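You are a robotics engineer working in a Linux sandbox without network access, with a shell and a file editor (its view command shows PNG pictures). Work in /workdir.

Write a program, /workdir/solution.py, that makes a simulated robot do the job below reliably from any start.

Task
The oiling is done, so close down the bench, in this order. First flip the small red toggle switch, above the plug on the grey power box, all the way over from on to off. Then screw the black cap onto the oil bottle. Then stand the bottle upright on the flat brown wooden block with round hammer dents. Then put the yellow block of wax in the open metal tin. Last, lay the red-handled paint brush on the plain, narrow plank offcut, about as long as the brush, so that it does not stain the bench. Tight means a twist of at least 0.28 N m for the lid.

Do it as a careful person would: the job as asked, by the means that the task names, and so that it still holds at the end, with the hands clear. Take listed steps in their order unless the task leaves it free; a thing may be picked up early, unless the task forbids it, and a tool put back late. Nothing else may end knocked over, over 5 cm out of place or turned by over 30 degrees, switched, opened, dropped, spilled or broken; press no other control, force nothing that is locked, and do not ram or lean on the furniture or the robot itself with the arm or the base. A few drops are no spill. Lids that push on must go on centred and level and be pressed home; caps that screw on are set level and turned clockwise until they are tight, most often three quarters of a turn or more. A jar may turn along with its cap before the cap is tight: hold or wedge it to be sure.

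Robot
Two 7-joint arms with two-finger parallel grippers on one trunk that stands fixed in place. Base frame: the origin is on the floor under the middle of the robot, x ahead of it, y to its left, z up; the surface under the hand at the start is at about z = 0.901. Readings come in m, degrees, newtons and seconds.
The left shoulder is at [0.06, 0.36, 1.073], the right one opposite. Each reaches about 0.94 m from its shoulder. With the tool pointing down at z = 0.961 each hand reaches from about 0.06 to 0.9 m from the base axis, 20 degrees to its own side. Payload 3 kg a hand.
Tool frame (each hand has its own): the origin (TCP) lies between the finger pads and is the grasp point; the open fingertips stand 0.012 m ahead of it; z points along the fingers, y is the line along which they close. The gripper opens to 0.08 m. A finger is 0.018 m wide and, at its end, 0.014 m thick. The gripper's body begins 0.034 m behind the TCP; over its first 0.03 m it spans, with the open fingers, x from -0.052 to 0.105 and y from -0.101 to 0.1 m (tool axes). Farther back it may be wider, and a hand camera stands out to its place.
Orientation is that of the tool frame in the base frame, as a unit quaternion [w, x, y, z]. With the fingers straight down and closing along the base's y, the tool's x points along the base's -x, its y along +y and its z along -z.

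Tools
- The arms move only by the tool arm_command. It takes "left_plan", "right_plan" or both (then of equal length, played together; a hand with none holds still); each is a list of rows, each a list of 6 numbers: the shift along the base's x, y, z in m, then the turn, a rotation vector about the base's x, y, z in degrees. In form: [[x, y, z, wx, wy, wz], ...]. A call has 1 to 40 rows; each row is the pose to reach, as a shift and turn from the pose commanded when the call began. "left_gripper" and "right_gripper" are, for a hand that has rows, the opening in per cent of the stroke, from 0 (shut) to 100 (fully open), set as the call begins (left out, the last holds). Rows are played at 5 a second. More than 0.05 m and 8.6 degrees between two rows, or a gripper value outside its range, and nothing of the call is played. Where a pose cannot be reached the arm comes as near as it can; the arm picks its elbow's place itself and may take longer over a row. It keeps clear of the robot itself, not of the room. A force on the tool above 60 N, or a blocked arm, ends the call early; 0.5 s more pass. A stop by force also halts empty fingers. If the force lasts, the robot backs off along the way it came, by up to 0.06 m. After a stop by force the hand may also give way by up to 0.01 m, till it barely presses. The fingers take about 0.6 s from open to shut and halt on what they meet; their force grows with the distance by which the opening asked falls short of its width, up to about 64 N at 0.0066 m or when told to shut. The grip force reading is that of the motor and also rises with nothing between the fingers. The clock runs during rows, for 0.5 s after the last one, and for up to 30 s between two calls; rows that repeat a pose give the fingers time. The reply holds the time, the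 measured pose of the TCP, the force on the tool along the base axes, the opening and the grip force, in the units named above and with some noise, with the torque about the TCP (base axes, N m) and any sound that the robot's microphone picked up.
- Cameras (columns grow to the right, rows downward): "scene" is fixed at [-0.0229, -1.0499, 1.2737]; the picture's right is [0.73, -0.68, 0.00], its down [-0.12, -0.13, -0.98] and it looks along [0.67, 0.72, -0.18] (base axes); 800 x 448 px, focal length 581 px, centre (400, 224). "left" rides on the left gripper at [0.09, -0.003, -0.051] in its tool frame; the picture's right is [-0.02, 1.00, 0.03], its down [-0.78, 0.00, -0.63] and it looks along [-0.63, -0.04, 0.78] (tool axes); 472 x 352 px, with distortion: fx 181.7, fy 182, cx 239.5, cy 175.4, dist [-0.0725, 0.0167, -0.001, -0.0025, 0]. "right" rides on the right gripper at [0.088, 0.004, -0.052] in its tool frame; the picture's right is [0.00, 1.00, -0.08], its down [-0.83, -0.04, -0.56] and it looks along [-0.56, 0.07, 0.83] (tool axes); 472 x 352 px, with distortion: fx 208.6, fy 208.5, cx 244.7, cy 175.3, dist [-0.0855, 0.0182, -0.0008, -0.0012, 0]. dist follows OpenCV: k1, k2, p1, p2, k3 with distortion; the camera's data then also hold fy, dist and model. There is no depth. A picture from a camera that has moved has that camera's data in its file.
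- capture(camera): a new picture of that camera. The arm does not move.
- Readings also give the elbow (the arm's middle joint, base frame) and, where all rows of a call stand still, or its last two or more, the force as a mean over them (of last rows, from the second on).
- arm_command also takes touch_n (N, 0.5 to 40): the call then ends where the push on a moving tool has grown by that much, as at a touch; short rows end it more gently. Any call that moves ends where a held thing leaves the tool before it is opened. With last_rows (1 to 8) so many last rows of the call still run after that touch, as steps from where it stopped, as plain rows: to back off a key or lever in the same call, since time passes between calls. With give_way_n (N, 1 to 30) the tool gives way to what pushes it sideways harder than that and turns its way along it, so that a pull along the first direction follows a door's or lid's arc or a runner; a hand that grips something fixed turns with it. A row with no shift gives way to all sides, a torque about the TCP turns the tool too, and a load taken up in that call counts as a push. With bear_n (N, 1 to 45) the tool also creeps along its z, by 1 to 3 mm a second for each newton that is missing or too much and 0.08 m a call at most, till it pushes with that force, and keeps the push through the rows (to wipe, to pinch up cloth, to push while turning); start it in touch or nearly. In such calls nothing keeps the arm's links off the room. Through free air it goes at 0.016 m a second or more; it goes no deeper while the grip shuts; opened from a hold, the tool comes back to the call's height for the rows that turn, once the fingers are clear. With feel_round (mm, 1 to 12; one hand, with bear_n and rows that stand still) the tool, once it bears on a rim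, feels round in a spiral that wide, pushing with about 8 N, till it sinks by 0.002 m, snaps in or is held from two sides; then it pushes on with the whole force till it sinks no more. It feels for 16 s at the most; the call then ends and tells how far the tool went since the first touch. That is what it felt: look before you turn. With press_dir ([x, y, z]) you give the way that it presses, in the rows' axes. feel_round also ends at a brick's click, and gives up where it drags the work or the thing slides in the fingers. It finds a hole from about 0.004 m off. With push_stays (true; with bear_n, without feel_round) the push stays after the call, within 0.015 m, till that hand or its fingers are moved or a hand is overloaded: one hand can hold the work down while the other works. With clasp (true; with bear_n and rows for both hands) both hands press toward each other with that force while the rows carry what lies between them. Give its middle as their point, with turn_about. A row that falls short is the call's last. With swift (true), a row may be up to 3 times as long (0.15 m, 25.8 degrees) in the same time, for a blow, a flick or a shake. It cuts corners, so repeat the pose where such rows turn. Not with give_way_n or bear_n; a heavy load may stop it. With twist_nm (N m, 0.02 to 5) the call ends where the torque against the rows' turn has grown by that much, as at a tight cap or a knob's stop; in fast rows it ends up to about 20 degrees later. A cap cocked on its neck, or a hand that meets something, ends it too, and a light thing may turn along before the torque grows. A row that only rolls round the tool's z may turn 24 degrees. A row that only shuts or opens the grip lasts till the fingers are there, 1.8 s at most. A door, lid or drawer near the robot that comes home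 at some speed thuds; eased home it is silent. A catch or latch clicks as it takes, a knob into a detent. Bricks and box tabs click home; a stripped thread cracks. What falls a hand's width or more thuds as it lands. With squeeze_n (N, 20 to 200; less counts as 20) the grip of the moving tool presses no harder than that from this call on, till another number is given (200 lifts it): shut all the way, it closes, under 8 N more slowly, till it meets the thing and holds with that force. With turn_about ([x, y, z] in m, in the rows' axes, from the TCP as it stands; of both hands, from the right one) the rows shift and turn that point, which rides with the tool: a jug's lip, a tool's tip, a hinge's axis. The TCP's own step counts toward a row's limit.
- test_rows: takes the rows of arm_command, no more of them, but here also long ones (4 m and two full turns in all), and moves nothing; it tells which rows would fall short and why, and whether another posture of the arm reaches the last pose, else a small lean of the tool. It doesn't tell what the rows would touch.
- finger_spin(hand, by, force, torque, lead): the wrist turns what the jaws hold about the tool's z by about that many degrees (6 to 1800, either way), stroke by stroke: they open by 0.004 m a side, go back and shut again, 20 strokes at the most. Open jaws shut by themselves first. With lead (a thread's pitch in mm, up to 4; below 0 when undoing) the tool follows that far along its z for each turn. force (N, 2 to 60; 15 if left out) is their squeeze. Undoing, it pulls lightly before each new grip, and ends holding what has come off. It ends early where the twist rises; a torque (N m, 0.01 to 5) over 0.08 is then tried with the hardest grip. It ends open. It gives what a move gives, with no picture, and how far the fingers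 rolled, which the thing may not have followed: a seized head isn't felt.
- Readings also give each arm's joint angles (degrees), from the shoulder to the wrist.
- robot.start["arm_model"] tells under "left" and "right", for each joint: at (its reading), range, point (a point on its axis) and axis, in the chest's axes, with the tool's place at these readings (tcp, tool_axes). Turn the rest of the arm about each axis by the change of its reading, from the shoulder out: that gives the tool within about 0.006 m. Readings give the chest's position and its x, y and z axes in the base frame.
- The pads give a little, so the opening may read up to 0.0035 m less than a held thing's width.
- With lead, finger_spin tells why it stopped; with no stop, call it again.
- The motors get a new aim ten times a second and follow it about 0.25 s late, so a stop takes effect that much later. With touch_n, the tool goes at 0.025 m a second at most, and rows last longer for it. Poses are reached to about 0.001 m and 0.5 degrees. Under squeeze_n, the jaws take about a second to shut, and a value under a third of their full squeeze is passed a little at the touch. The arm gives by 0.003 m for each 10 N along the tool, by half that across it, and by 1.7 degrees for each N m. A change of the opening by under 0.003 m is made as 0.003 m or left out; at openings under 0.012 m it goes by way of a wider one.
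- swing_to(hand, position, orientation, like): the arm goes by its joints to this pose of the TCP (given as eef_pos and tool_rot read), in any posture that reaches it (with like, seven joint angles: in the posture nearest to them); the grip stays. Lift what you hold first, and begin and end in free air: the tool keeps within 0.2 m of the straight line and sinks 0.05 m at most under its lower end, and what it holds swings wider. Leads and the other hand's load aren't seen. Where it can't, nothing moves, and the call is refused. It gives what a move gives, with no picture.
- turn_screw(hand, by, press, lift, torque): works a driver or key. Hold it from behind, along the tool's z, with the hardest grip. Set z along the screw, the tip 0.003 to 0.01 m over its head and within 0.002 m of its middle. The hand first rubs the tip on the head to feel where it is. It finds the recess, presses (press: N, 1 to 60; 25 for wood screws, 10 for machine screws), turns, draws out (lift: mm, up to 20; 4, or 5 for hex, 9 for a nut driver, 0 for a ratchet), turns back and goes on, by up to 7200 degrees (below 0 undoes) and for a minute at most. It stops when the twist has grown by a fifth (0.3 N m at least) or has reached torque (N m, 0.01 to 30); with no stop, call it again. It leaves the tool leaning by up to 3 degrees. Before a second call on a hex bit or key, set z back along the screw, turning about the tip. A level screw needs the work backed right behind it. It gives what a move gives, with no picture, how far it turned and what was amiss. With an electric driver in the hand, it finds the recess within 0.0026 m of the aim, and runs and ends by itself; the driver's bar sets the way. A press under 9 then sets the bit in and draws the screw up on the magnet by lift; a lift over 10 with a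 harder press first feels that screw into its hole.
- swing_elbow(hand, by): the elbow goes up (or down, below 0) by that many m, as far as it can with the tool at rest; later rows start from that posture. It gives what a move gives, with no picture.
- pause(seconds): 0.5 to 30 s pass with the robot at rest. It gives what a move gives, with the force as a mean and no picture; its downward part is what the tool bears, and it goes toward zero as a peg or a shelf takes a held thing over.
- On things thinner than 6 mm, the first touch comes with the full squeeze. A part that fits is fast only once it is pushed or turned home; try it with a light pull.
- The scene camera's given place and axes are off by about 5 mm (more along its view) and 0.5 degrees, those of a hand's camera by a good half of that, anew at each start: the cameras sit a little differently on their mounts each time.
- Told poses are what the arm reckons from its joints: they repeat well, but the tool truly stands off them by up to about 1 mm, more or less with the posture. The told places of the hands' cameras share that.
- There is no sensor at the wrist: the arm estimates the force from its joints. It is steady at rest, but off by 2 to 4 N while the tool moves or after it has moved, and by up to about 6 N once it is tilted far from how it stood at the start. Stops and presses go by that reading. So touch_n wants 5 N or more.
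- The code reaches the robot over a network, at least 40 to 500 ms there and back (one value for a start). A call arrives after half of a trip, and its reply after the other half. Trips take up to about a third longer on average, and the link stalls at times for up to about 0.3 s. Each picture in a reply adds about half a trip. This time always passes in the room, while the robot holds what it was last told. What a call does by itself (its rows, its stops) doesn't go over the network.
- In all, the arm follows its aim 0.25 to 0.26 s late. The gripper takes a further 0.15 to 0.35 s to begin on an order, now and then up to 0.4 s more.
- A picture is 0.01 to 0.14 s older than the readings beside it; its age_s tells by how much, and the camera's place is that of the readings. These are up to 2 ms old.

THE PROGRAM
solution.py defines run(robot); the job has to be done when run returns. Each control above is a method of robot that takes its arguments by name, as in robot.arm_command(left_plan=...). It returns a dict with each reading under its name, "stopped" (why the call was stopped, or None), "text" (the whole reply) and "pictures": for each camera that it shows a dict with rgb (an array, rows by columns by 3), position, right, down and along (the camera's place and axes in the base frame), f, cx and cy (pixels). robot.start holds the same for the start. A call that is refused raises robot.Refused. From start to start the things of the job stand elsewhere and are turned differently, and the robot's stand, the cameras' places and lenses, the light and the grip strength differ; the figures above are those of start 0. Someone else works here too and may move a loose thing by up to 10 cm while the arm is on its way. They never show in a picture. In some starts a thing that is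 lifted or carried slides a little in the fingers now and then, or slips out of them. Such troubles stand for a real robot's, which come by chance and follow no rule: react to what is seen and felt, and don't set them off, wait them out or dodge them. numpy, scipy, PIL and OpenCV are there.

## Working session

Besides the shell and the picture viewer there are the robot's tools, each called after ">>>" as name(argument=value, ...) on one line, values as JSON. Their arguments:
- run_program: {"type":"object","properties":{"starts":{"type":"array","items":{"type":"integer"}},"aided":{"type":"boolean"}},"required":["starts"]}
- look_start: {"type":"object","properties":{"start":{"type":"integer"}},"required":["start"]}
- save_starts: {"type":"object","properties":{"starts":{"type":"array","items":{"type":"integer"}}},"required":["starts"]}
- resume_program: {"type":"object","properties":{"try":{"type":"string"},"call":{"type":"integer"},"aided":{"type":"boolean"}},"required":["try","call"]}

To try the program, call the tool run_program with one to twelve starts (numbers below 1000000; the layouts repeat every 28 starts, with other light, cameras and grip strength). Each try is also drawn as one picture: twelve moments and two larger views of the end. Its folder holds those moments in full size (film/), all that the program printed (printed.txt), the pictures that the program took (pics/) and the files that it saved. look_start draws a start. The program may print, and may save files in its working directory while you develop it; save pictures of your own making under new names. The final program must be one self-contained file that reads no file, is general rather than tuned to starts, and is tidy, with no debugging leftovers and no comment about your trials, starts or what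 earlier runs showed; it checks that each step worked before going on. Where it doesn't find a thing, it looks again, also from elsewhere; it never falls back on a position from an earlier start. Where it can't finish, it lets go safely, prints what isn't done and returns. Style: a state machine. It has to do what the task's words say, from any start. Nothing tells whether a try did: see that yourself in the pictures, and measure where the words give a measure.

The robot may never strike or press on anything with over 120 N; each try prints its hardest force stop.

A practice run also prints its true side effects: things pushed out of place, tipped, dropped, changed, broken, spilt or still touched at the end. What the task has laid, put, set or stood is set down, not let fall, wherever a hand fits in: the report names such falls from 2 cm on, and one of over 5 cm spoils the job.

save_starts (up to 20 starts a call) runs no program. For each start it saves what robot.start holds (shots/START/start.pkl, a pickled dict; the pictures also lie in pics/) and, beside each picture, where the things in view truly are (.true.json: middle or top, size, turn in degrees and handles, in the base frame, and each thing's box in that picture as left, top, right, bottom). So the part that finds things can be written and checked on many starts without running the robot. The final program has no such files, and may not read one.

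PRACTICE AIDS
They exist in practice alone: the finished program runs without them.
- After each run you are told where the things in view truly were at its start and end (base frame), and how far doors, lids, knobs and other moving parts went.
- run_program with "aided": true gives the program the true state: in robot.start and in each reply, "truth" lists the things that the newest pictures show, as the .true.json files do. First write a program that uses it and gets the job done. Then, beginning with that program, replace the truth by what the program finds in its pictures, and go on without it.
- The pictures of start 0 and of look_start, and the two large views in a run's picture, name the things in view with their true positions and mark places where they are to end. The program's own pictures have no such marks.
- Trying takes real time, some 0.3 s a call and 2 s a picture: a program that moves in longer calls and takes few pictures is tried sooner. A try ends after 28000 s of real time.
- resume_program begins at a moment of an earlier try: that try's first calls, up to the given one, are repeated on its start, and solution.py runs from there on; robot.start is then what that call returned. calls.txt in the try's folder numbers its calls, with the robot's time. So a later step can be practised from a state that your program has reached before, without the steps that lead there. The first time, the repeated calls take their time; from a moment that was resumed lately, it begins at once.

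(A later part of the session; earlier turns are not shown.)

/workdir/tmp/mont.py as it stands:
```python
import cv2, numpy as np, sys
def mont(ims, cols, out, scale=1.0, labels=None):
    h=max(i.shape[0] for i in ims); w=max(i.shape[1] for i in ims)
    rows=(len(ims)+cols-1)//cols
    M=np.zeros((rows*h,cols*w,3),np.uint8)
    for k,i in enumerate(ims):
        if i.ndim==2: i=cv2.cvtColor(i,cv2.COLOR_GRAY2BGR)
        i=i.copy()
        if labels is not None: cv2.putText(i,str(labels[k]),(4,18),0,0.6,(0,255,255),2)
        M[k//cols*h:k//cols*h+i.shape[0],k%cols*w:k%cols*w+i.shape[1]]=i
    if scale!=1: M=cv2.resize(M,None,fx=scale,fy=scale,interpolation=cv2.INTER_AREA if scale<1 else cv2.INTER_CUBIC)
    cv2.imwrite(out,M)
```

View /workdir/runs/003_start0/film.png

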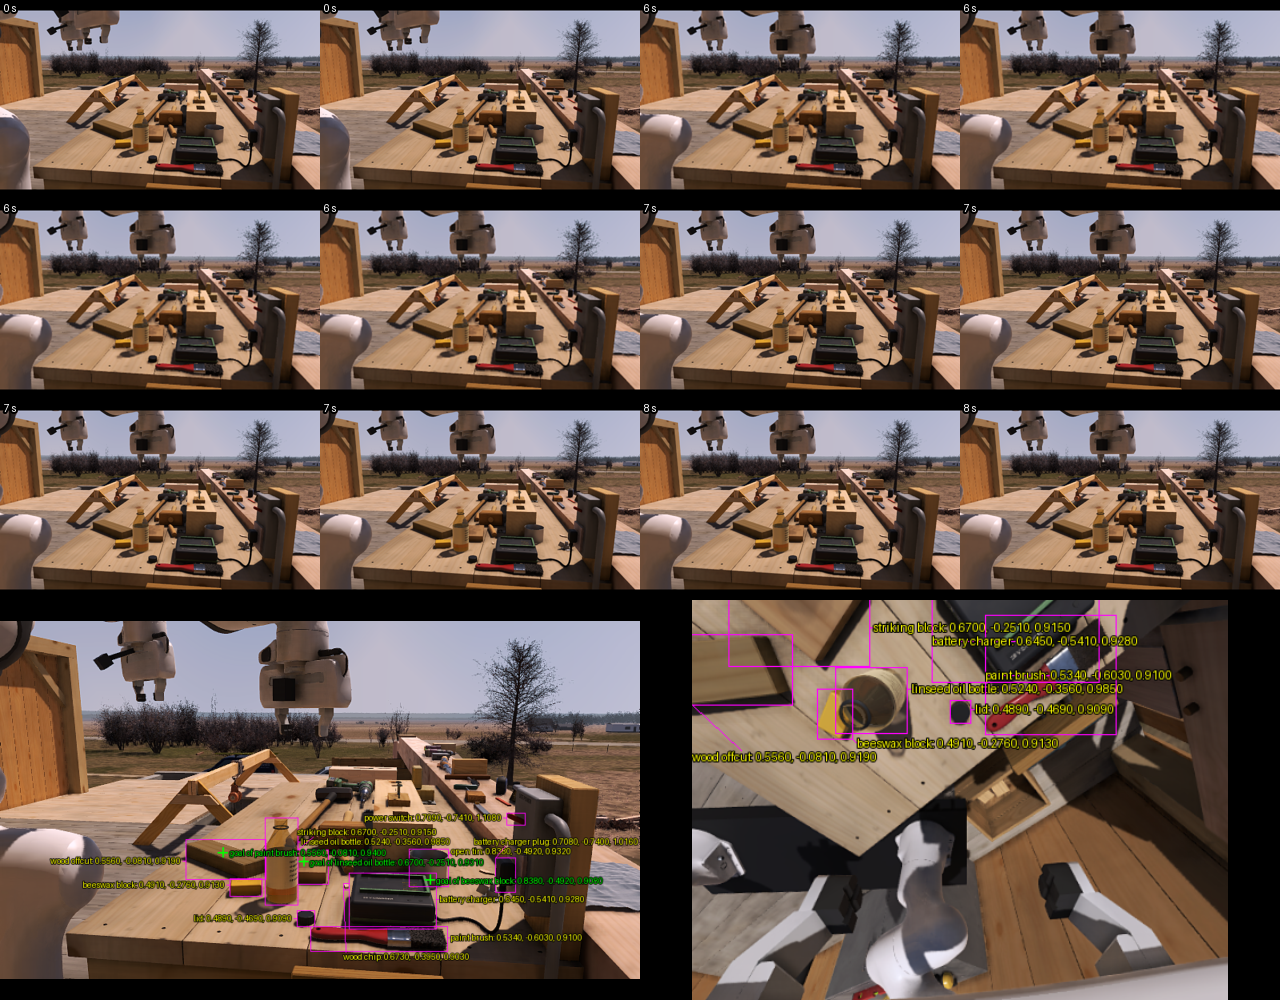

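```bash
mkdir -p /workdir/dev && cd /workdir && cat > dev/base.py <<'E'
import numpy as np, cv2, pickle, time
from scipy.spatial.transform import Rotation
np.set_printoptions(precision=4, suppress=True, linewidth=160)
UP=np.array([0,0,1.])
def rot(v): return Rotation.from_rotvec(v,degrees=True).as_matrix()
def rotvec(R): return Rotation.from_matrix(R).as_rotvec(degrees=True)
def q2m(q): return Rotation.from_quat([q[1],q[2],q[3],q[0]]).as_matrix()
def m2q(R):
    x,y,z,w=Rotation.from_matrix(R).as_quat(); return [w,x,y,z]
DOWN=np.diag([-1.,1,-1])
def tool(yaw,tilt=0,roll=0):
    """fingers down; camera looks along heading yaw; tilt>0 swings the fingertips toward the heading"""
    return rot([0,0,yaw])@rot([0,-tilt,0])@rot([roll,0,0])@DOWN
def dirn(a): return np.array([np.cos(np.radians(a)),np.sin(np.radians(a)),0])
def head(v): return np.degrees(np.arctan2(v[1],v[0]))
def wrap(a): return (a+180)%360-180
class Kin:
    def __init__(s,start,side):
        m=start['arm_model'][side]; C=np.array(start['chest axes']).T; c=np.array(start['chest position'])
        s.at=np.array(m['at']); s.lo,s.hi=np.array(m['range']).T
        s.pt=np.array(m['point'])@C.T+c; s.ax=np.array(m['axis'])@C.T; s.ax/=np.linalg.norm(s.ax,axis=1)[:,None]
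        s.tcp=C@np.array(m['tcp'])+c; s.R=C@np.array(m['tool_axes']).T
        s.K=np.array([np.cross(np.eye(3),a) for a in s.ax]); s.K2=s.K@s.K
    def fk(s,q):
        q=np.atleast_2d(q); n=len(q); d=np.radians(q-s.at)
        R=np.tile(np.eye(3),(n,1,1)); t=np.zeros((n,3)); P=np.empty((n,7,3)); A=np.empty((n,7,3))
        for j in range(7):
            P[:,j]=R@s.pt[j]+t; A[:,j]=R@s.ax[j]
            R=R@(np.eye(3)+np.sin(d[:,j])[:,None,None]*s.K[j]+(1-np.cos(d[:,j]))[:,None,None]*s.K2[j])
            t=P[:,j]-R@s.pt[j]
        return R@s.tcp+t,R@s.R,P,A
    def ik(s,p,R,q,it=60,margin=3):
        q=np.array(np.atleast_2d(q),float); W=0.25
        for i in range(it):
            tp,tR,P,A=s.fk(q)
            e=np.concatenate([p-tp,W*Rotation.from_matrix(R@tR.transpose(0,2,1)).as_rotvec()],1)
            J=np.concatenate([np.cross(A,tp[:,None]-P),W*A],2).transpose(0,2,1)
            en=np.linalg.norm(e,axis=1)
            g=(J.transpose(0,2,1)@e[...,None])[...,0]
            J=J*~(((q<=s.lo+margin)&(g<0))|((q>=s.hi-margin)&(g>0)))[:,None,:]
            lam=(1e-5+0.3*en**2+0.01*en)[:,None,None]
            dq=(J.transpose(0,2,1)@np.linalg.solve(J@J.transpose(0,2,1)+lam*np.eye(6),e[...,None]))[...,0]
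            q=np.clip(q+np.degrees(dq),s.lo+margin,s.hi-margin)
        return q,en
class Bot:
    def __init__(s,robot):
        s.r=robot; s.st=dict(robot.start); s.kin={h:Kin(robot.start,h) for h in('left','right')} if 'arm_model' in robot.start else None
        s.truth={}; s.up(robot.start); s.pics=[]
    def up(s,r):
        s.st.update(r)
        for t in r.get('truth',[]): s.truth[t['name']]=t
        return r
    def pose(s,h): return np.array(s.st[h+'_eef_pos']),q2m(s.st[h+'_tool_rot'])
    def show(s,r,tag=''):
        print(tag,'|',' ; '.join(l for l in r['text'].split('\n') if not any(k in l for k in('elbow:','chest','joints allow','tool_rot'))))
    def move(s,h,p=None,R=None,step=0.04,astep=8,grip=None,hold=0,**kw):
        p0,R0=s.pose(h); p=p0 if p is None else np.array(p); R=R0 if R is None else R
        d=p-p0; w=rotvec(R@R0.T)
        n=int(max(1,np.ceil(np.linalg.norm(d)/step),np.ceil(np.linalg.norm(w)/astep)))
        rows=[list(map(float,np.r_[d,w]*min(i,n)/n)) for i in range(1,n+1+hold)]
        a={h+'_plan':rows,**kw}
        if grip is not None: a[h+'_gripper']=grip
        return s.up(s.r.arm_command(**a))
    def rows(s,h,rows,grip=None,**kw):
        a={h+'_plan':[list(map(float,r)) for r in rows],**kw}
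        if grip is not None: a[h+'_gripper']=grip
        return s.up(s.r.arm_command(**a))
    def grip(s,h,g,**kw): return s.rows(h,[[0]*6],g,**kw)
    def swing(s,h,p,R,like=None):
        a=dict(hand=h,position=list(map(float,p)),orientation=list(map(float,m2q(R))))
        if like is not None: a['like']=list(map(float,like))
        return s.up(s.r.swing_to(**a))
    def cap(s,c,tag=''):
        r=s.up(s.r.capture(camera=c)); p=dict(r['pictures'][c]); p['cam']=c; p['tag']=tag
        if c!='scene': p['tool']=s.pose(c); p['opening']=s.st[c+'_opening']; p['q']=s.st[c+'_joint angles']
        p['truth']={k:dict(v) for k,v in s.truth.items()}
        s.pics.append(p); return p
    def save(s): pickle.dump(s.pics,open('pics.pkl','wb'))
def project(p,X):
    X=np.asarray(X,float)-p['position']; x=X@p['right'];y=X@p['down'];z=X@p['along']; x=x/z;y=y/z
    k1,k2,p1,p2,k3=p.get('dist',np.zeros(5)); r2=x*x+y*y; g=1+k1*r2+k2*r2*r2+k3*r2**3
    return np.stack([p['f']*(x*g+2*p1*x*y+p2*(r2+2*x*x))+p['cx'],p.get('fy',p['f'])*(y*g+p1*(r2+2*y*y)+2*p2*x*y)+p['cy']],-1)
E
cat > solution.py <<'E'
import sys; sys.path.insert(0,'/workdir/dev')
from base import *
def run(robot):
    b=Bot(robot); h='right'
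    p=[0.26,-0.745,1.20]
    b.show(b.move(h,p,tool(47))); b.cap('scene','front')
    b.grip(h,50); b.cap('scene','front50'); b.cap(h,'50')
    b.grip(h,0); b.cap('scene','front0'); b.cap(h,'0')
    b.show(b.move(h,p,tool(-43))); b.cap('scene','side')
    b.show(b.move(h,[0.33,-0.67,1.08],tool(-43),grip=100)); b.cap('scene','side2')
    b.move(h,[0.36,-0.45,1.15],tool(0))
    b.move(h,[0.44,-0.40,1.04],tool(30,30)); b.cap(h,'bottle'); b.cap('scene')
    b.move(h,[0.44,-0.40,1.12],tool(0))
    b.move(h,[0.524,-0.356,1.11],tool(0)); b.cap(h,'bottletop')
    b.move(h,[0.489,-0.469,1.11],tool(70))
    b.move(h,[0.489,-0.469,0.96],tool(70)); b.cap(h,'cap')
    b.move(h,[0.489,-0.469,1.15],tool(70))
    b.move(h,[0.61,-0.625,1.13],tool(-50,30)); b.cap(h,'switch')
    b.show(b.move(h,[0.81,-0.48,1.06],tool(-10,0))); b.cap(h,'tin'); b.cap('scene')
    b.save()
E
```

```text
(no output)
```

>>> run_program(starts=[0], aided=true)

```text
start 0: the program ran to its end; ended at 30 s after 28 calls; force stops 0; side effects: none; picture: runs/004_start0/film.png
truly, at the start (base frame, m): power switch middle [0.709, -0.741, 1.108], turned to 24.9 degrees (shut -25.0, open 25.0); linseed oil bottle middle [0.524, -0.356, 0.985], turned 154.0 degrees; striking block middle [0.67, -0.251, 0.915], turned -46.0 degrees; beeswax block middle [0.491, -0.276, 0.913], turned -36.0 degrees; open tin middle [0.838, -0.492, 0.932], turned 87.0 degrees; paint brush middle [0.534, -0.603, 0.91], turned -50.0 degrees; wood offcut middle [0.556, -0.081, 0.919], turned -86.0 degrees
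truly, at the end (base frame, m): power switch middle [0.709, -0.741, 1.108], turned to 24.9 degrees (shut -25.0, open 25.0); linseed oil bottle middle [0.524, -0.356, 0.985], turned 154.0 degrees; striking block middle [0.67, -0.251, 0.915], turned -46.0 degrees; beeswax block middle [0.491, -0.276, 0.913], turned -36.0 degrees; open tin middle [0.838, -0.492, 0.932], turned 87.0 degrees; paint brush middle [0.534, -0.603, 0.91], turned -50.0 degrees; wood offcut middle [0.556, -0.081, 0.919], turned -86.0 degrees; battery charger middle [0.645, -0.541, 0.928], turned -50.0 degrees; wing nut middle [0.849, -0.644, 0.919], turned -50.0 degrees; wood chip middle [0.673, -0.395, 0.903], turned 55.0 degrees; oak peg middle [0.777, -0.286, 0.913], turned -127.0 degrees; wood chip middle [0.984, -0.56, 0.903], turned -92.0 degrees; battery charger cord middle [0.695, -0.69, 0.922]; battery charger plug middle [0.708, -0.74, 1.016], turned -140.0 degrees; second timber screw middle [1.017, -0.268, 1.054], slid to 0.0 (shut 0.0, open 0.035); pine cleat middle [1.04, -0.248, 1.031], turned -50.0 degrees
truly, parts that move: power switch turns from -25 (shut) to 25 (open) degrees: 24.9 at the start, 24.9 to 24.9 on the way, 24.9 at the end; vice jaw slides from -70 (shut) to 49 (open) mm: -0 at the start, -0 to -0 on the way, -0 at the end; vice handle turns from 0 (shut) to 360 (open) degrees: -0 at the start, -0 to -0 on the way, -0 at the end; bolt drawer slides from 0 (shut) to 330 (open) mm: 0 at the start, 0 to 0 on the way, 0 at the end; second timber screw slides from 0 (shut) to 35 (open) mm: 0 at the start, 0 to 0 on the way, 0 at the end
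 | t: 2.4 ; left_eef_pos: [0.4088, -0.0349, 1.3129] ; left_ft_force: [1.7, 1.7, 0.4] ; left_moment: [-0.49, 0.12, 0.25] ; left_opening: 0.0801 ; left_gripper_force: 0.0 ; left_joint angles: [40.9, -2.7, 7.4, 85.8, 0.3, 96.9, 48.4] ; right_eef_pos: [0.26, -0.745, 1.1999] ; right_ft_force: [0.2, 0.4, 0.9] ; right_moment: [0.03, 0.03, -0.08] ; right_opening: 0.0801 ; right_gripper_force: 0.1 ; right_joint angles: [10.2, -45.4, -51.6, 121.0, -33.8, 91.1, -78.9]
 | t: 8.9 ; left_eef_pos: [0.4088, -0.0351, 1.3126] ; left_ft_force: [0.9, 1.8, -0.1] ; left_moment: [-0.37, 0.01, 0.06] ; left_opening: 0.0801 ; left_gripper_force: 0.0 ; left_joint angles: [40.9, -2.6, 7.4, 85.8, 0.3, 96.9, 48.4] ; right_eef_pos: [0.2601, -0.745, 1.2001] ; right_ft_force: [0.4, 0.0, 0.0] ; right_moment: [0.01, 0.09, 0.06] ; right_opening: 0.0 ; right_gripper_force: 49.0 ; right_joint angles: [-10.0, -32.5, -41.0, 122.5, -20.7, 83.6, -0.9]
 | t: 10.5 ; left_eef_pos: [0.409, -0.035, 1.3127] ; left_ft_force: [0.9, 1.5, 1.0] ; left_moment: [-0.42, -0.07, 0.03] ; left_opening: 0.0801 ; left_gripper_force: 0.0 ; left_joint angles: [40.9, -2.6, 7.4, 85.8, 0.3, 96.9, 48.4] ; right_eef_pos: [0.3298, -0.6694, 1.0791] ; right_ft_force: [0.9, -1.5, 0.8] ; right_moment: [0.1, -0.06, 0.14] ; right_opening: 0.0795 ; right_gripper_force: 0.1 ; right_joint angles: [-7.1, -31.0, -37.9, 141.6, -20.4, 65.4, 10.8]
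 | t: 29.4 ; left_eef_pos: [0.4079, -0.0351, 1.3129] ; left_ft_force: [1.2, 0.2, 1.1] ; left_moment: [-0.14, 0.28, 0.08] ; left_opening: 0.0801 ; left_gripper_force: 0.1 ; left_joint angles: [40.9, -2.7, 7.4, 85.9, 0.3, 96.9, 48.4] ; right_eef_pos: [0.8095, -0.4803, 1.0602] ; right_ft_force: [0.0, -1.4, 1.1] ; right_moment: [0.08, -0.04, -0.14] ; right_opening: 0.0795 ; right_gripper_force: 0.1 ; right_joint angles: [-2.0, 45.1, -13.2, 53.7, 9.3, 82.3, -2.8]
```

```bash
cd /workdir && cp tmp/mont.py dev/ && cat > tmp/a.py <<'E'
import sys; sys.path.insert(0,'dev')
from base import *; from mont import mont
P=pickle.load(open('runs/004_start0/pics.pkl','rb'))
def plane(p,o,a,b,ra,rb,s=3.0):
    A,B=np.meshgrid(np.arange(ra[0],ra[1],1/s),np.arange(rb[0],rb[1],1/s))
    X=o+A[...,None]*1e-3*a+B[...,None]*1e-3*b
    uv=project(p,X).astype('f')-0.5
    im=cv2.remap(p['rgb'][...,::-1].copy(),uv[...,0],uv[...,1],cv2.INTER_CUBIC)
    im=(255*(im/255.)**0.6).astype('u1')
    for x in range(ra[0],ra[1],10):
        for y in range(rb[0],rb[1],10): cv2.circle(im,(int((x-ra[0])*s),int((y-rb[0])*s)),2 if x%50==0 and y%50==0 else 1,(0,0,255) if x==0 or y==0 else (0,255,0),-1)
    return im
ims=[]
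for p in P:
    if p['tag'] in('front','front50','front0'):
        R=tool(47); ims.append(plane(p,np.array([0.26,-0.745,1.2]),R[:,1],R[:,2],(-130,130),(-130,30)))
    if p['tag']=='side':
        R=tool(-43); ims.append(plane(p,np.array([0.26,-0.745,1.2]),R[:,0],R[:,2],(-130,130),(-130,30)))
mont(ims,2,'tmp/a.png')
mont([p['rgb'][...,::-1] for p in P if p['cam']=='right'],3,'tmp/b.png',scale=1.3)
E
python3 tmp/a.py
```

```text
(no output)
```

View /workdir/tmp/a.png

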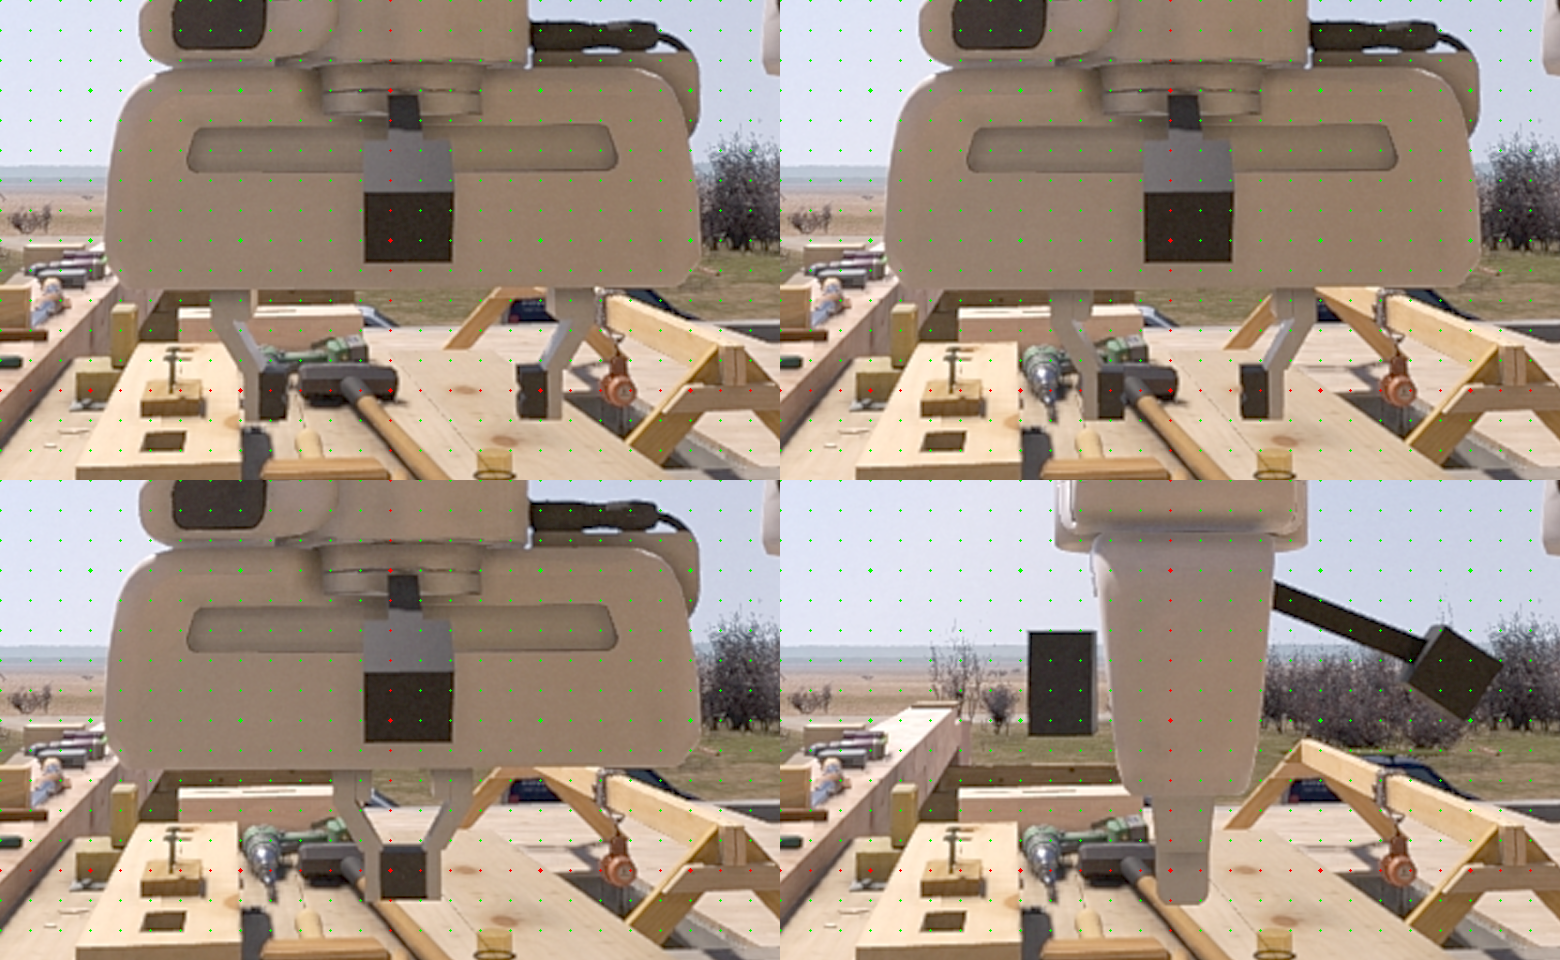

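View /workdir/tmp/b.png

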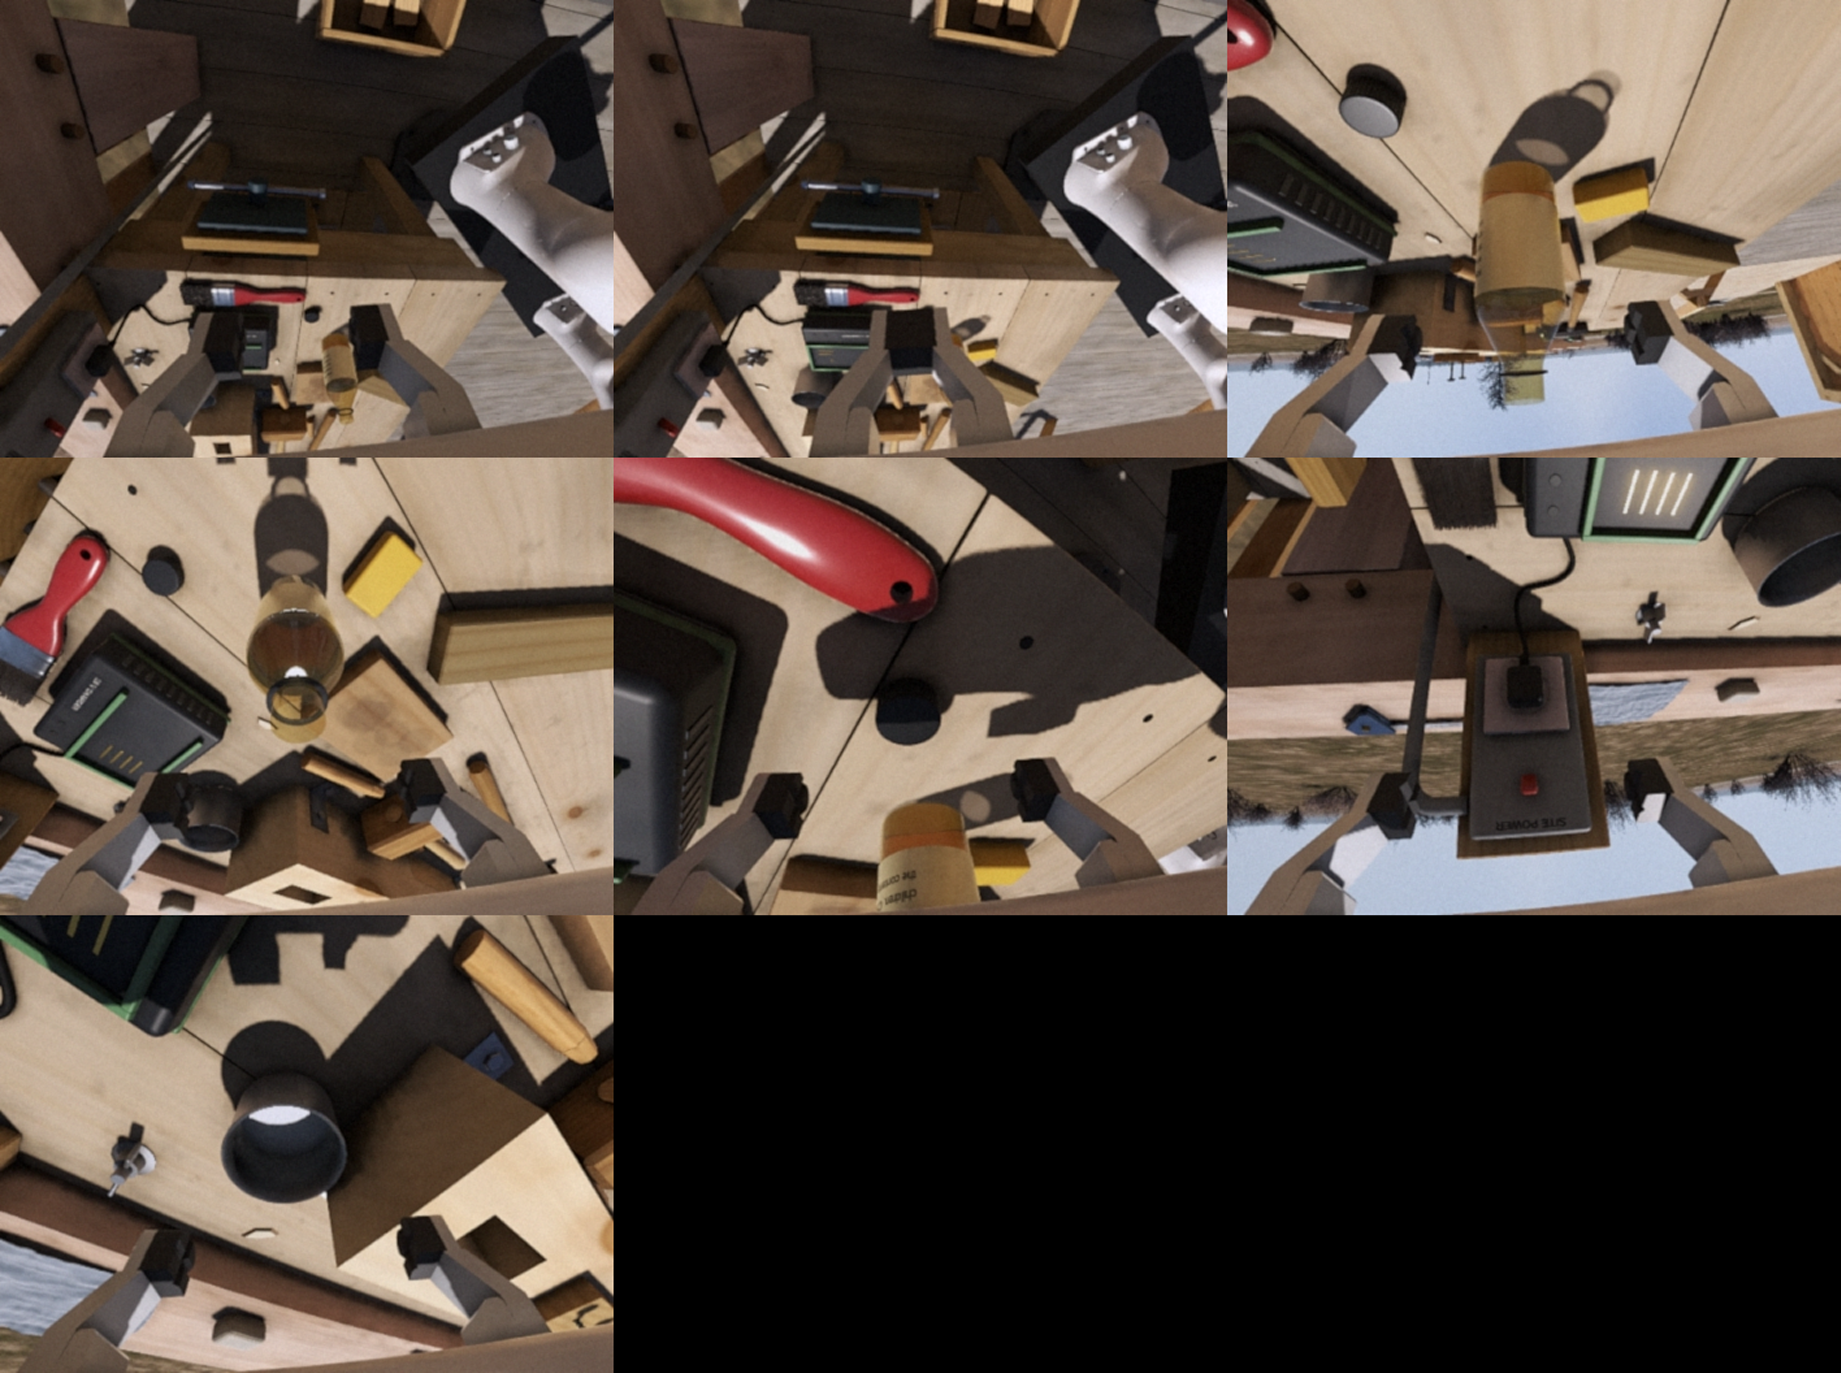

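```bash
cd /workdir && python3 - <<'E'
s=open('dev/base.py').read()
s=s.replace("""    def show(s,r,tag=''):
        print(tag,'|',' ; '.join(l for l in r['text'].split('\\n') if not any(k in l for k in('elbow:','chest','joints allow','tool_rot'))))""",
"""    def show(s,r,tag='',skip='left_'):
        print(tag,'|',' ; '.join(l for l in r['text'].split('\\n') if not any(k in l for k in('elbow:','chest','joints allow','tool_rot','joint angles',skip))).replace('right_','r.').replace('left_','l.'))""")
open('dev/base.py','w').write(s)
E
cat > solution.py <<'E'
import sys; sys.path.insert(0,'/workdir/dev')
from base import *
def run(robot):
    b=Bot(robot); h='right'
    sw=b.truth['power switch']; piv=np.array(sw['pivot']); v=np.array(sw['axis']); u=np.cross(v,UP); u/=np.linalg.norm(u)
    R=tool(head(u),60); edge=R@[0.009,0,0.012]
    p=piv-0.018*u+0.03*UP-edge
    b.move(h,p-0.08*u+0.03*UP,R,grip=0)
    b.show(b.move(h,p,step=0.02),'above'); b.cap('scene'); b.cap(h)
    for i in range(9):
        r=b.rows(h,[[0,0,-0.004,0,0,0]]*3); b.show(r,str(b.truth['power switch']['now']))
        if r['right_ft_force'][2]>20: break
    b.cap('scene'); b.cap(h)
    b.move(h,b.pose(h)[0]-0.08*u); b.cap(h); b.cap('scene')
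    print(b.truth['power switch'])
    c=np.array([0.489,-0.469,0.909])
    b.move(h,c+[0,0,0.22],tool(-50),grip=70)
    b.move(h,c+[0,0,0.22],tool(70))
    b.move(h,c+[0,0,0.03],step=0.03)
    b.show(b.move(h,c+[0,0,-0.005],touch_n=6),'table')
    b.show(b.move(h,c+[0,0,0.006]),'up')
    b.show(b.grip(h,0),'grip'); b.cap(h)
    b.show(b.move(h,c+[0,0,0.20]),'lift'); b.cap(h)
    B=np.array(b.truth['linseed oil bottle']['centre'])
    b.show(b.move(h,[B[0],B[1],1.069+0.014+0.008],tool(100)),'over'); b.cap(h); b.cap('scene'); print(b.truth['lid'])
    b.show(b.move(h,[B[0],B[1],1.069-0.005],touch_n=6),'down'); b.cap(h); b.cap('scene'); print(b.truth['lid'])
    b.save()
E
```

```text
(no output)
```

>>> run_program(starts=[0], aided=true)

```text
start 0: the program ran to its end; ended at 37 s after 33 calls; force stops 0; side effects: oil bottle/cap is still touched; picture: runs/005_start0/film.png
truly, at the start (base frame, m): power switch middle [0.709, -0.741, 1.108], turned to 24.9 degrees (shut -25.0, open 25.0); linseed oil bottle middle [0.524, -0.356, 0.985], turned 154.0 degrees; striking block middle [0.67, -0.251, 0.915], turned -46.0 degrees; beeswax block middle [0.491, -0.276, 0.913], turned -36.0 degrees; open tin middle [0.838, -0.492, 0.932], turned 87.0 degrees; paint brush middle [0.534, -0.603, 0.91], turned -50.0 degrees; wood offcut middle [0.556, -0.081, 0.919], turned -86.0 degrees
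truly, at the end (base frame, m): power switch middle [0.709, -0.741, 1.095], turned to -25.0 degrees (shut -25.0, open 25.0); linseed oil bottle middle [0.523, -0.356, 0.985], turned 154.0 degrees; striking block middle [0.67, -0.251, 0.915], turned -46.0 degrees; beeswax block middle [0.491, -0.276, 0.913], turned -36.0 degrees; open tin middle [0.838, -0.492, 0.932], turned 87.0 degrees; paint brush middle [0.534, -0.603, 0.91], turned -50.0 degrees; wood offcut middle [0.556, -0.081, 0.919], turned -86.0 degrees; lid middle [0.524, -0.356, 1.068], turned -74.0 degrees; wood chip middle [0.673, -0.395, 0.903], turned 55.0 degrees; battery charger middle [0.645, -0.541, 0.928], turned -50.0 degrees; oak peg middle [0.777, -0.286, 0.913], turned -127.0 degrees; vice jaw middle [0.441, -0.66, 0.835], slid to -0.0 (shut -0.07, open 0.049); battery charger cord middle [0.695, -0.69, 0.922]; bolt drawer middle [0.599, -0.116, 0.753], slid to 0.0 (shut 0.0, open 0.33); vice handle middle [0.44, -0.661, 0.801], turned to -0.0 degrees (shut 0.0, open 360.0); battery charger plug middle [0.708, -0.74, 1.016], turned -140.0 degrees
truly, parts that move: power switch turns from -25 (shut) to 25 (open) degrees: 24.9 at the start, -25 to 24.9 on the way, -25 at the end; vice jaw slides from -70 (shut) to 49 (open) mm: -0 at the start, -0 to -0 on the way, -0 at the end; vice handle turns from 0 (shut) to 360 (open) degrees: -0 at the start, -0 to -0 on the way, -0 at the end; bolt drawer slides from 0 (shut) to 330 (open) mm: 0 at the start, 0 to 0 on the way, 0 at the end
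-0.24, 6.6] ; r.moment: [0.26, -0.03, 0.47] ; r.opening: 0.0 ; r.gripper_force: 48.8
-25.0 | t: 13.4 ; r.eef_pos: [0.7023, -0.7321, 1.1169] ; r.ft_force: [-1.0, -1.6, 3.6] ; r.mean force: [-1.02, -1.64, 3.59] ; r.moment: [0.27, -0.08, 0.42] ; r.opening: 0.0 ; r.gripper_force: 48.7 ; heard: click
-25.0 | t: 14.6 ; r.eef_pos: [0.7023, -0.7323, 1.113] ; r.ft_force: [-1.2, -1.3, 3.6] ; r.mean force: [-1.21, -1.32, 3.51] ; r.moment: [0.18, -0.09, 0.36] ; r.opening: 0.0 ; r.gripper_force: 48.9
-25.0 | t: 15.8 ; r.eef_pos: [0.7019, -0.7323, 1.1114] ; r.ft_force: [-1.1, -1.2, 7.1] ; r.mean force: [-0.96, -1.15, 7.03] ; r.moment: [0.24, -0.05, 0.36] ; r.opening: 0.0 ; r.gripper_force: 48.9
{'name': 'power switch', 'centre': [0.709, -0.741, 1.095], 'handles': [[0.703, -0.734, 1.091]], 'moves': 'turns', 'axis': [0.77, 0.64, 0.0], 'pivot': [0.718, -0.751, 1.101], 'now': -25.0, 'shut_open': [-25.0, 25.0]}
table | t: 29.2 ; r.eef_pos: [0.4885, -0.4696, 0.9137] ; r.ft_force: [0.0, -0.4, 1.2] ; r.moment: [0.12, 0.0, 0.05] ; r.opening: 0.0561 ; r.gripper_force: 0.0 ; stopped in row 1 (right hand): the force on the tool changed by as much as was asked; the commanded pose now lies on the row's line, as far along as the tool got
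up | t: 30.1 ; r.eef_pos: [0.4892, -0.4688, 0.9147] ; r.ft_force: [0.2, -0.8, 0.0] ; r.moment: [0.06, -0.05, -0.06] ; r.opening: 0.0561 ; r.gripper_force: 0.1
grip | t: 31.3 ; r.eef_pos: [0.4889, -0.4681, 0.9148] ; r.ft_force: [0.4, -0.8, 0.0] ; r.mean force: [0.3, -0.84, 0.13] ; r.moment: [0.24, -0.13, 0.09] ; r.opening: 0.0303 ; r.gripper_force: 64.1
lift | t: 33.1 ; r.eef_pos: [0.489, -0.4693, 1.109] ; r.ft_force: [-0.4, -1.3, -0.3] ; r.moment: [0.07, -0.01, 0.0] ; r.opening: 0.0303 ; r.gripper_force: 64.2
over | t: 34.7 ; r.eef_pos: [0.5242, -0.3555, 1.0912] ; r.ft_force: [0.6, -1.7, 0.1] ; r.moment: [0.02, 0.04, 0.02] ; r.opening: 0.0303 ; r.gripper_force: 64.3
{'name': 'lid', 'centre': [0.524, -0.356, 1.086], 'size': [0.032, 0.032, 0.016], 'yaw': -74.0, 'tilt': 0, 'foot_top_z': [1.077, 1.094]}
down | t: 36.6 ; r.eef_pos: [0.5236, -0.3559, 1.0734] ; r.ft_force: [0.1, -0.9, 1.2] ; r.moment: [0.02, -0.04, 0.08] ; r.opening: 0.0303 ; r.gripper_force: 64.6 ; stopped in row 1 (right hand): the force on the tool changed by as much as was asked; the commanded pose now lies on the row's line, as far along as the tool got
{'name': 'lid', 'centre': [0.524, -0.356, 1.068], 'size': [0.032, 0.032, 0.016], 'yaw': -74.0, 'tilt': 0, 'foot_top_z': [1.06, 1.076]}
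```

```bash
cd /workdir && d=$(ls -d runs/*|tail -1); cat $d/printed.txt; tail -3 $d/calls.txt; cat > dev/v.py <<'E'
import sys; sys.path.insert(0,'/workdir/dev')
from base import *; from mont import mont
import glob
d=sorted(glob.glob('/workdir/runs/*'))[-1]
P=pickle.load(open(d+'/pics.pkl','rb'))
ims=[]; last=[p['tool'][0] for p in P if 'tool' in p][0]
for p in P:
    im=p['rgb'][...,::-1]
    if p['cam']=='scene':
        u=project(p,last); im=cv2.resize(cv2.getRectSubPix(im.copy(),(236,176),(float(u[0]),float(u[1]))),(472,352),interpolation=cv2.INTER_CUBIC)
    else: last=p['tool'][0]
    ims.append(im)
mont(ims,4,'/workdir/tmp/v.png',scale=0.85,labels=[f"{i} {p['tag']}" for i,p in enumerate(P)])
E
python3 dev/v.py
```

```text
above | t: 4.8 ; r.eef_pos: [0.7025, -0.7313, 1.1446] ; r.ft_force: [-1.6, -0.4, 4.1] ; r.moment: [0.15, -0.07, 0.39] ; r.opening: 0.0 ; r.gripper_force: 49.2
24.9 | t: 6.2 ; r.eef_pos: [0.7025, -0.732, 1.1407] ; r.ft_force: [-2.0, -1.7, 3.9] ; r.mean force: [-1.94, -1.58, 3.96] ; r.moment: [0.28, -0.19, 0.46] ; r.opening: 0.0 ; r.gripper_force: 48.7
24.9 | t: 7.4 ; r.eef_pos: [0.7024, -0.7321, 1.1365] ; r.ft_force: [-1.9, -1.6, 4.0] ; r.mean force: [-1.81, -1.61, 4.04] ; r.moment: [0.28, -0.07, 0.42] ; r.opening: 0.0 ; r.gripper_force: 48.5
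24.9 | t: 8.6 ; r.eef_pos: [0.7024, -0.7323, 1.1328] ; r.ft_force: [-1.5, -1.6, 3.8] ; r.mean force: [-1.56, -1.49, 3.76] ; r.moment: [0.38, -0.03, 0.4] ; r.opening: 0.0 ; r.gripper_force: 49.0
24.9 | t: 9.8 ; r.eef_pos: [0.7023, -0.7321, 1.1286] ; r.ft_force: [-1.1, -1.6, 3.8] ; r.mean force: [-1.21, -1.59, 3.7] ; r.moment: [0.25, -0.13, 0.44] ; r.opening: 0.0 ; r.gripper_force: 48.8
22.9 | t: 11.0 ; r.eef_pos: [0.7022, -0.7317, 1.1279] ; r.ft_force: [-1.4, -2.3, 8.5] ; r.mean force: [-1.33, -2.19, 8.26] ; r.moment: [0.25, -0.03, 0.46] ; r.opening: 0.0 ; r.gripper_force: 48.6
4.8 | t: 12.2 ; r.eef_pos: [0.7022, -0.7312, 1.121] ; r.ft_force: [-1.7, -0.9, 4.4] ; r.mean force: [-3.17, -0.24, 6.6] ; r.moment: [0.26, -0.03, 0.47] ; r.opening: 0.0 ; r.gripper_force: 48.8
-25.0 | t: 13.4 ; r.eef_pos: [0.7023, -0.7321, 1.1169] ; r.ft_force: [-1.0, -1.6, 3.6] ; r.mean force: [-1.02, -1.64, 3.59] ; r.moment: [0.27, -0.08, 0.42] ; r.opening: 0.0 ; r.gripper_force: 48.7 ; heard: click
-25.0 | t: 14.6 ; r.eef_pos: [0.7023, -0.7323, 1.113] ; r.ft_force: [-1.2, -1.3, 3.6] ; r.mean force: [-1.21, -1.32, 3.51] ; r.moment: [0.18, -0.09, 0.36] ; r.opening: 0.0 ; r.gripper_force: 48.9
-25.0 | t: 15.8 ; r.eef_pos: [0.7019, -0.7323, 1.1114] ; r.ft_force: [-1.1, -1.2, 7.1] ; r.mean force: [-0.96, -1.15, 7.03] ; r.moment: [0.24, -0.05, 0.36] ; r.opening: 0.0 ; r.gripper_force: 48.9
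{'name': 'power switch', 'centre': [0.709, -0.741, 1.095], 'handles': [[0.703, -0.734, 1.091]], 'moves': 'turns', 'axis': [0.77, 0.64, 0.0], 'pivot': [0.718, -0.751, 1.101], 'now': -25.0, 'shut_open': [-25.0, 25.0]}
table | t: 29.2 ; r.eef_pos: [0.4885, -0.4696, 0.9137] ; r.ft_force: [0.0, -0.4, 1.2] ; r.moment: [0.12, 0.0, 0.05] ; r.opening: 0.0561 ; r.gripper_force: 0.0 ; stopped in row 1 (right hand): the force on the tool changed by as much as was asked; the commanded pose now lies on the row's line, as far along as the tool got
up | t: 30.1 ; r.eef_pos: [0.4892, -0.4688, 0.9147] ; r.ft_force: [0.2, -0.8, 0.0] ; r.moment: [0.06, -0.05, -0.06] ; r.opening: 0.0561 ; r.gripper_force: 0.1
grip | t: 31.3 ; r.eef_pos: [0.4889, -0.4681, 0.9148] ; r.ft_force: [0.4, -0.8, 0.0] ; r.mean force: [0.3, -0.84, 0.13] ; r.moment: [0.24, -0.13, 0.09] ; r.opening: 0.0303 ; r.gripper_force: 64.1
lift | t: 33.1 ; r.eef_pos: [0.489, -0.4693, 1.109] ; r.ft_force: [-0.4, -1.3, -0.3] ; r.moment: [0.07, -0.01, 0.0] ; r.opening: 0.0303 ; r.gripper_force: 64.2
over | t: 34.7 ; r.eef_pos: [0.5242, -0.3555, 1.0912] ; r.ft_force: [0.6, -1.7, 0.1] ; r.moment: [0.02, 0.04, 0.02] ; r.opening: 0.0303 ; r.gripper_force: 64.3
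{'name': 'lid', 'centre': [0.524, -0.356, 1.086], 'size': [0.032, 0.032, 0.016], 'yaw': -74.0, 'tilt': 0, 'foot_top_z': [1.077, 1.094]}
down | t: 36.6 ; r.eef_pos: [0.5236, -0.3559, 1.0734] ; r.ft_force: [0.1, -0.9, 1.2] ; r.moment: [0.02, -0.04, 0.08] ; r.opening: 0.0303 ; r.gripper_force: 64.6 ; stopped in row 1 (right hand): the force on the tool changed by as much as was asked; the commanded pose now lies on the row's line, as far along as the tool got
{'name': 'lid', 'centre': [0.524, -0.356, 1.068], 'size': [0.032, 0.032, 0.016], 'yaw': -74.0, 'tilt': 0, 'foot_top_z': [1.06, 1.076]}
31 36.6 s arm_command
32 36.8 s capture
33 36.9 s capture
```

View /workdir/tmp/v.png

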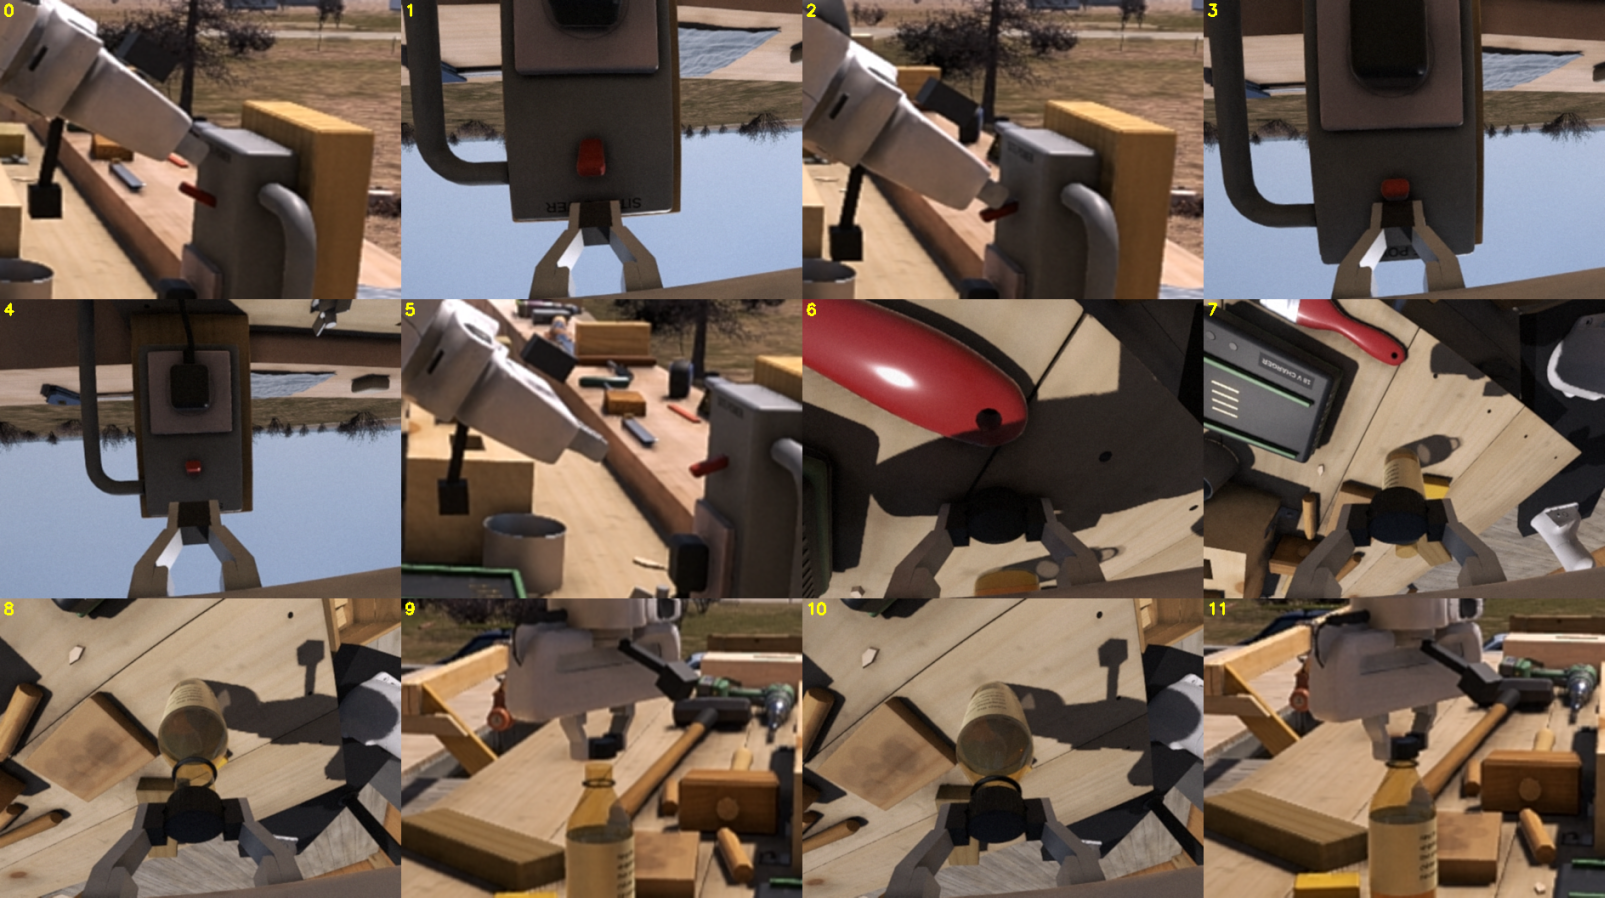

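```bash
cd /workdir && cat > solution.py <<'E'
import sys; sys.path.insert(0,'/workdir/dev')
from base import *
def run(robot):
    b=Bot(robot); h='right'; b.up(robot.pause(seconds=0.5))
    def tr():
        l=b.truth['lid'];B=b.truth['linseed oil bottle']; return f"lid {l['centre']} {l['yaw']} {l['tilt']} B {B['centre']} {B['yaw']} {B['tilt']}"
    B=np.array([0.5235,-0.356,0.901+0.085])
    R=tool(-50,80); z=R[:,2]
    b.show(b.move('left',B-0.12*z+0.1*UP,R),'',skip='right_'); print(b.st['left_joint angles'])
    b.move('left',B-0.08*z); b.cap('left')
    b.move('left',B-0.003*z,step=0.01); b.cap('left');b.cap('scene')
    b.show(b.grip('left',0,squeeze_n=40),tr(),skip='right_')
    for i in range(12):
        r=b.rows(h,[[0,0,0,0,0,-10],[0,0,0,0,0,-20]],bear_n=6,twist_nm=0.5)
        print(tr(),r['right_eef_pos'][2],r['right_ft_force'],r['right_moment'][2],r['left_moment'][2],r['right_joint angles'][6],r['stopped'],r.get('heard'))
        if r['stopped']: break
    b.cap(h);b.cap('left')
    r=b.up(robot.finger_spin(hand=h,by=720,force=30,torque=0.5,lead=3)); b.show(r,tr())
    b.cap(h);b.cap('left');b.cap('scene')
    b.save()
E
```

```text
(no output)
```

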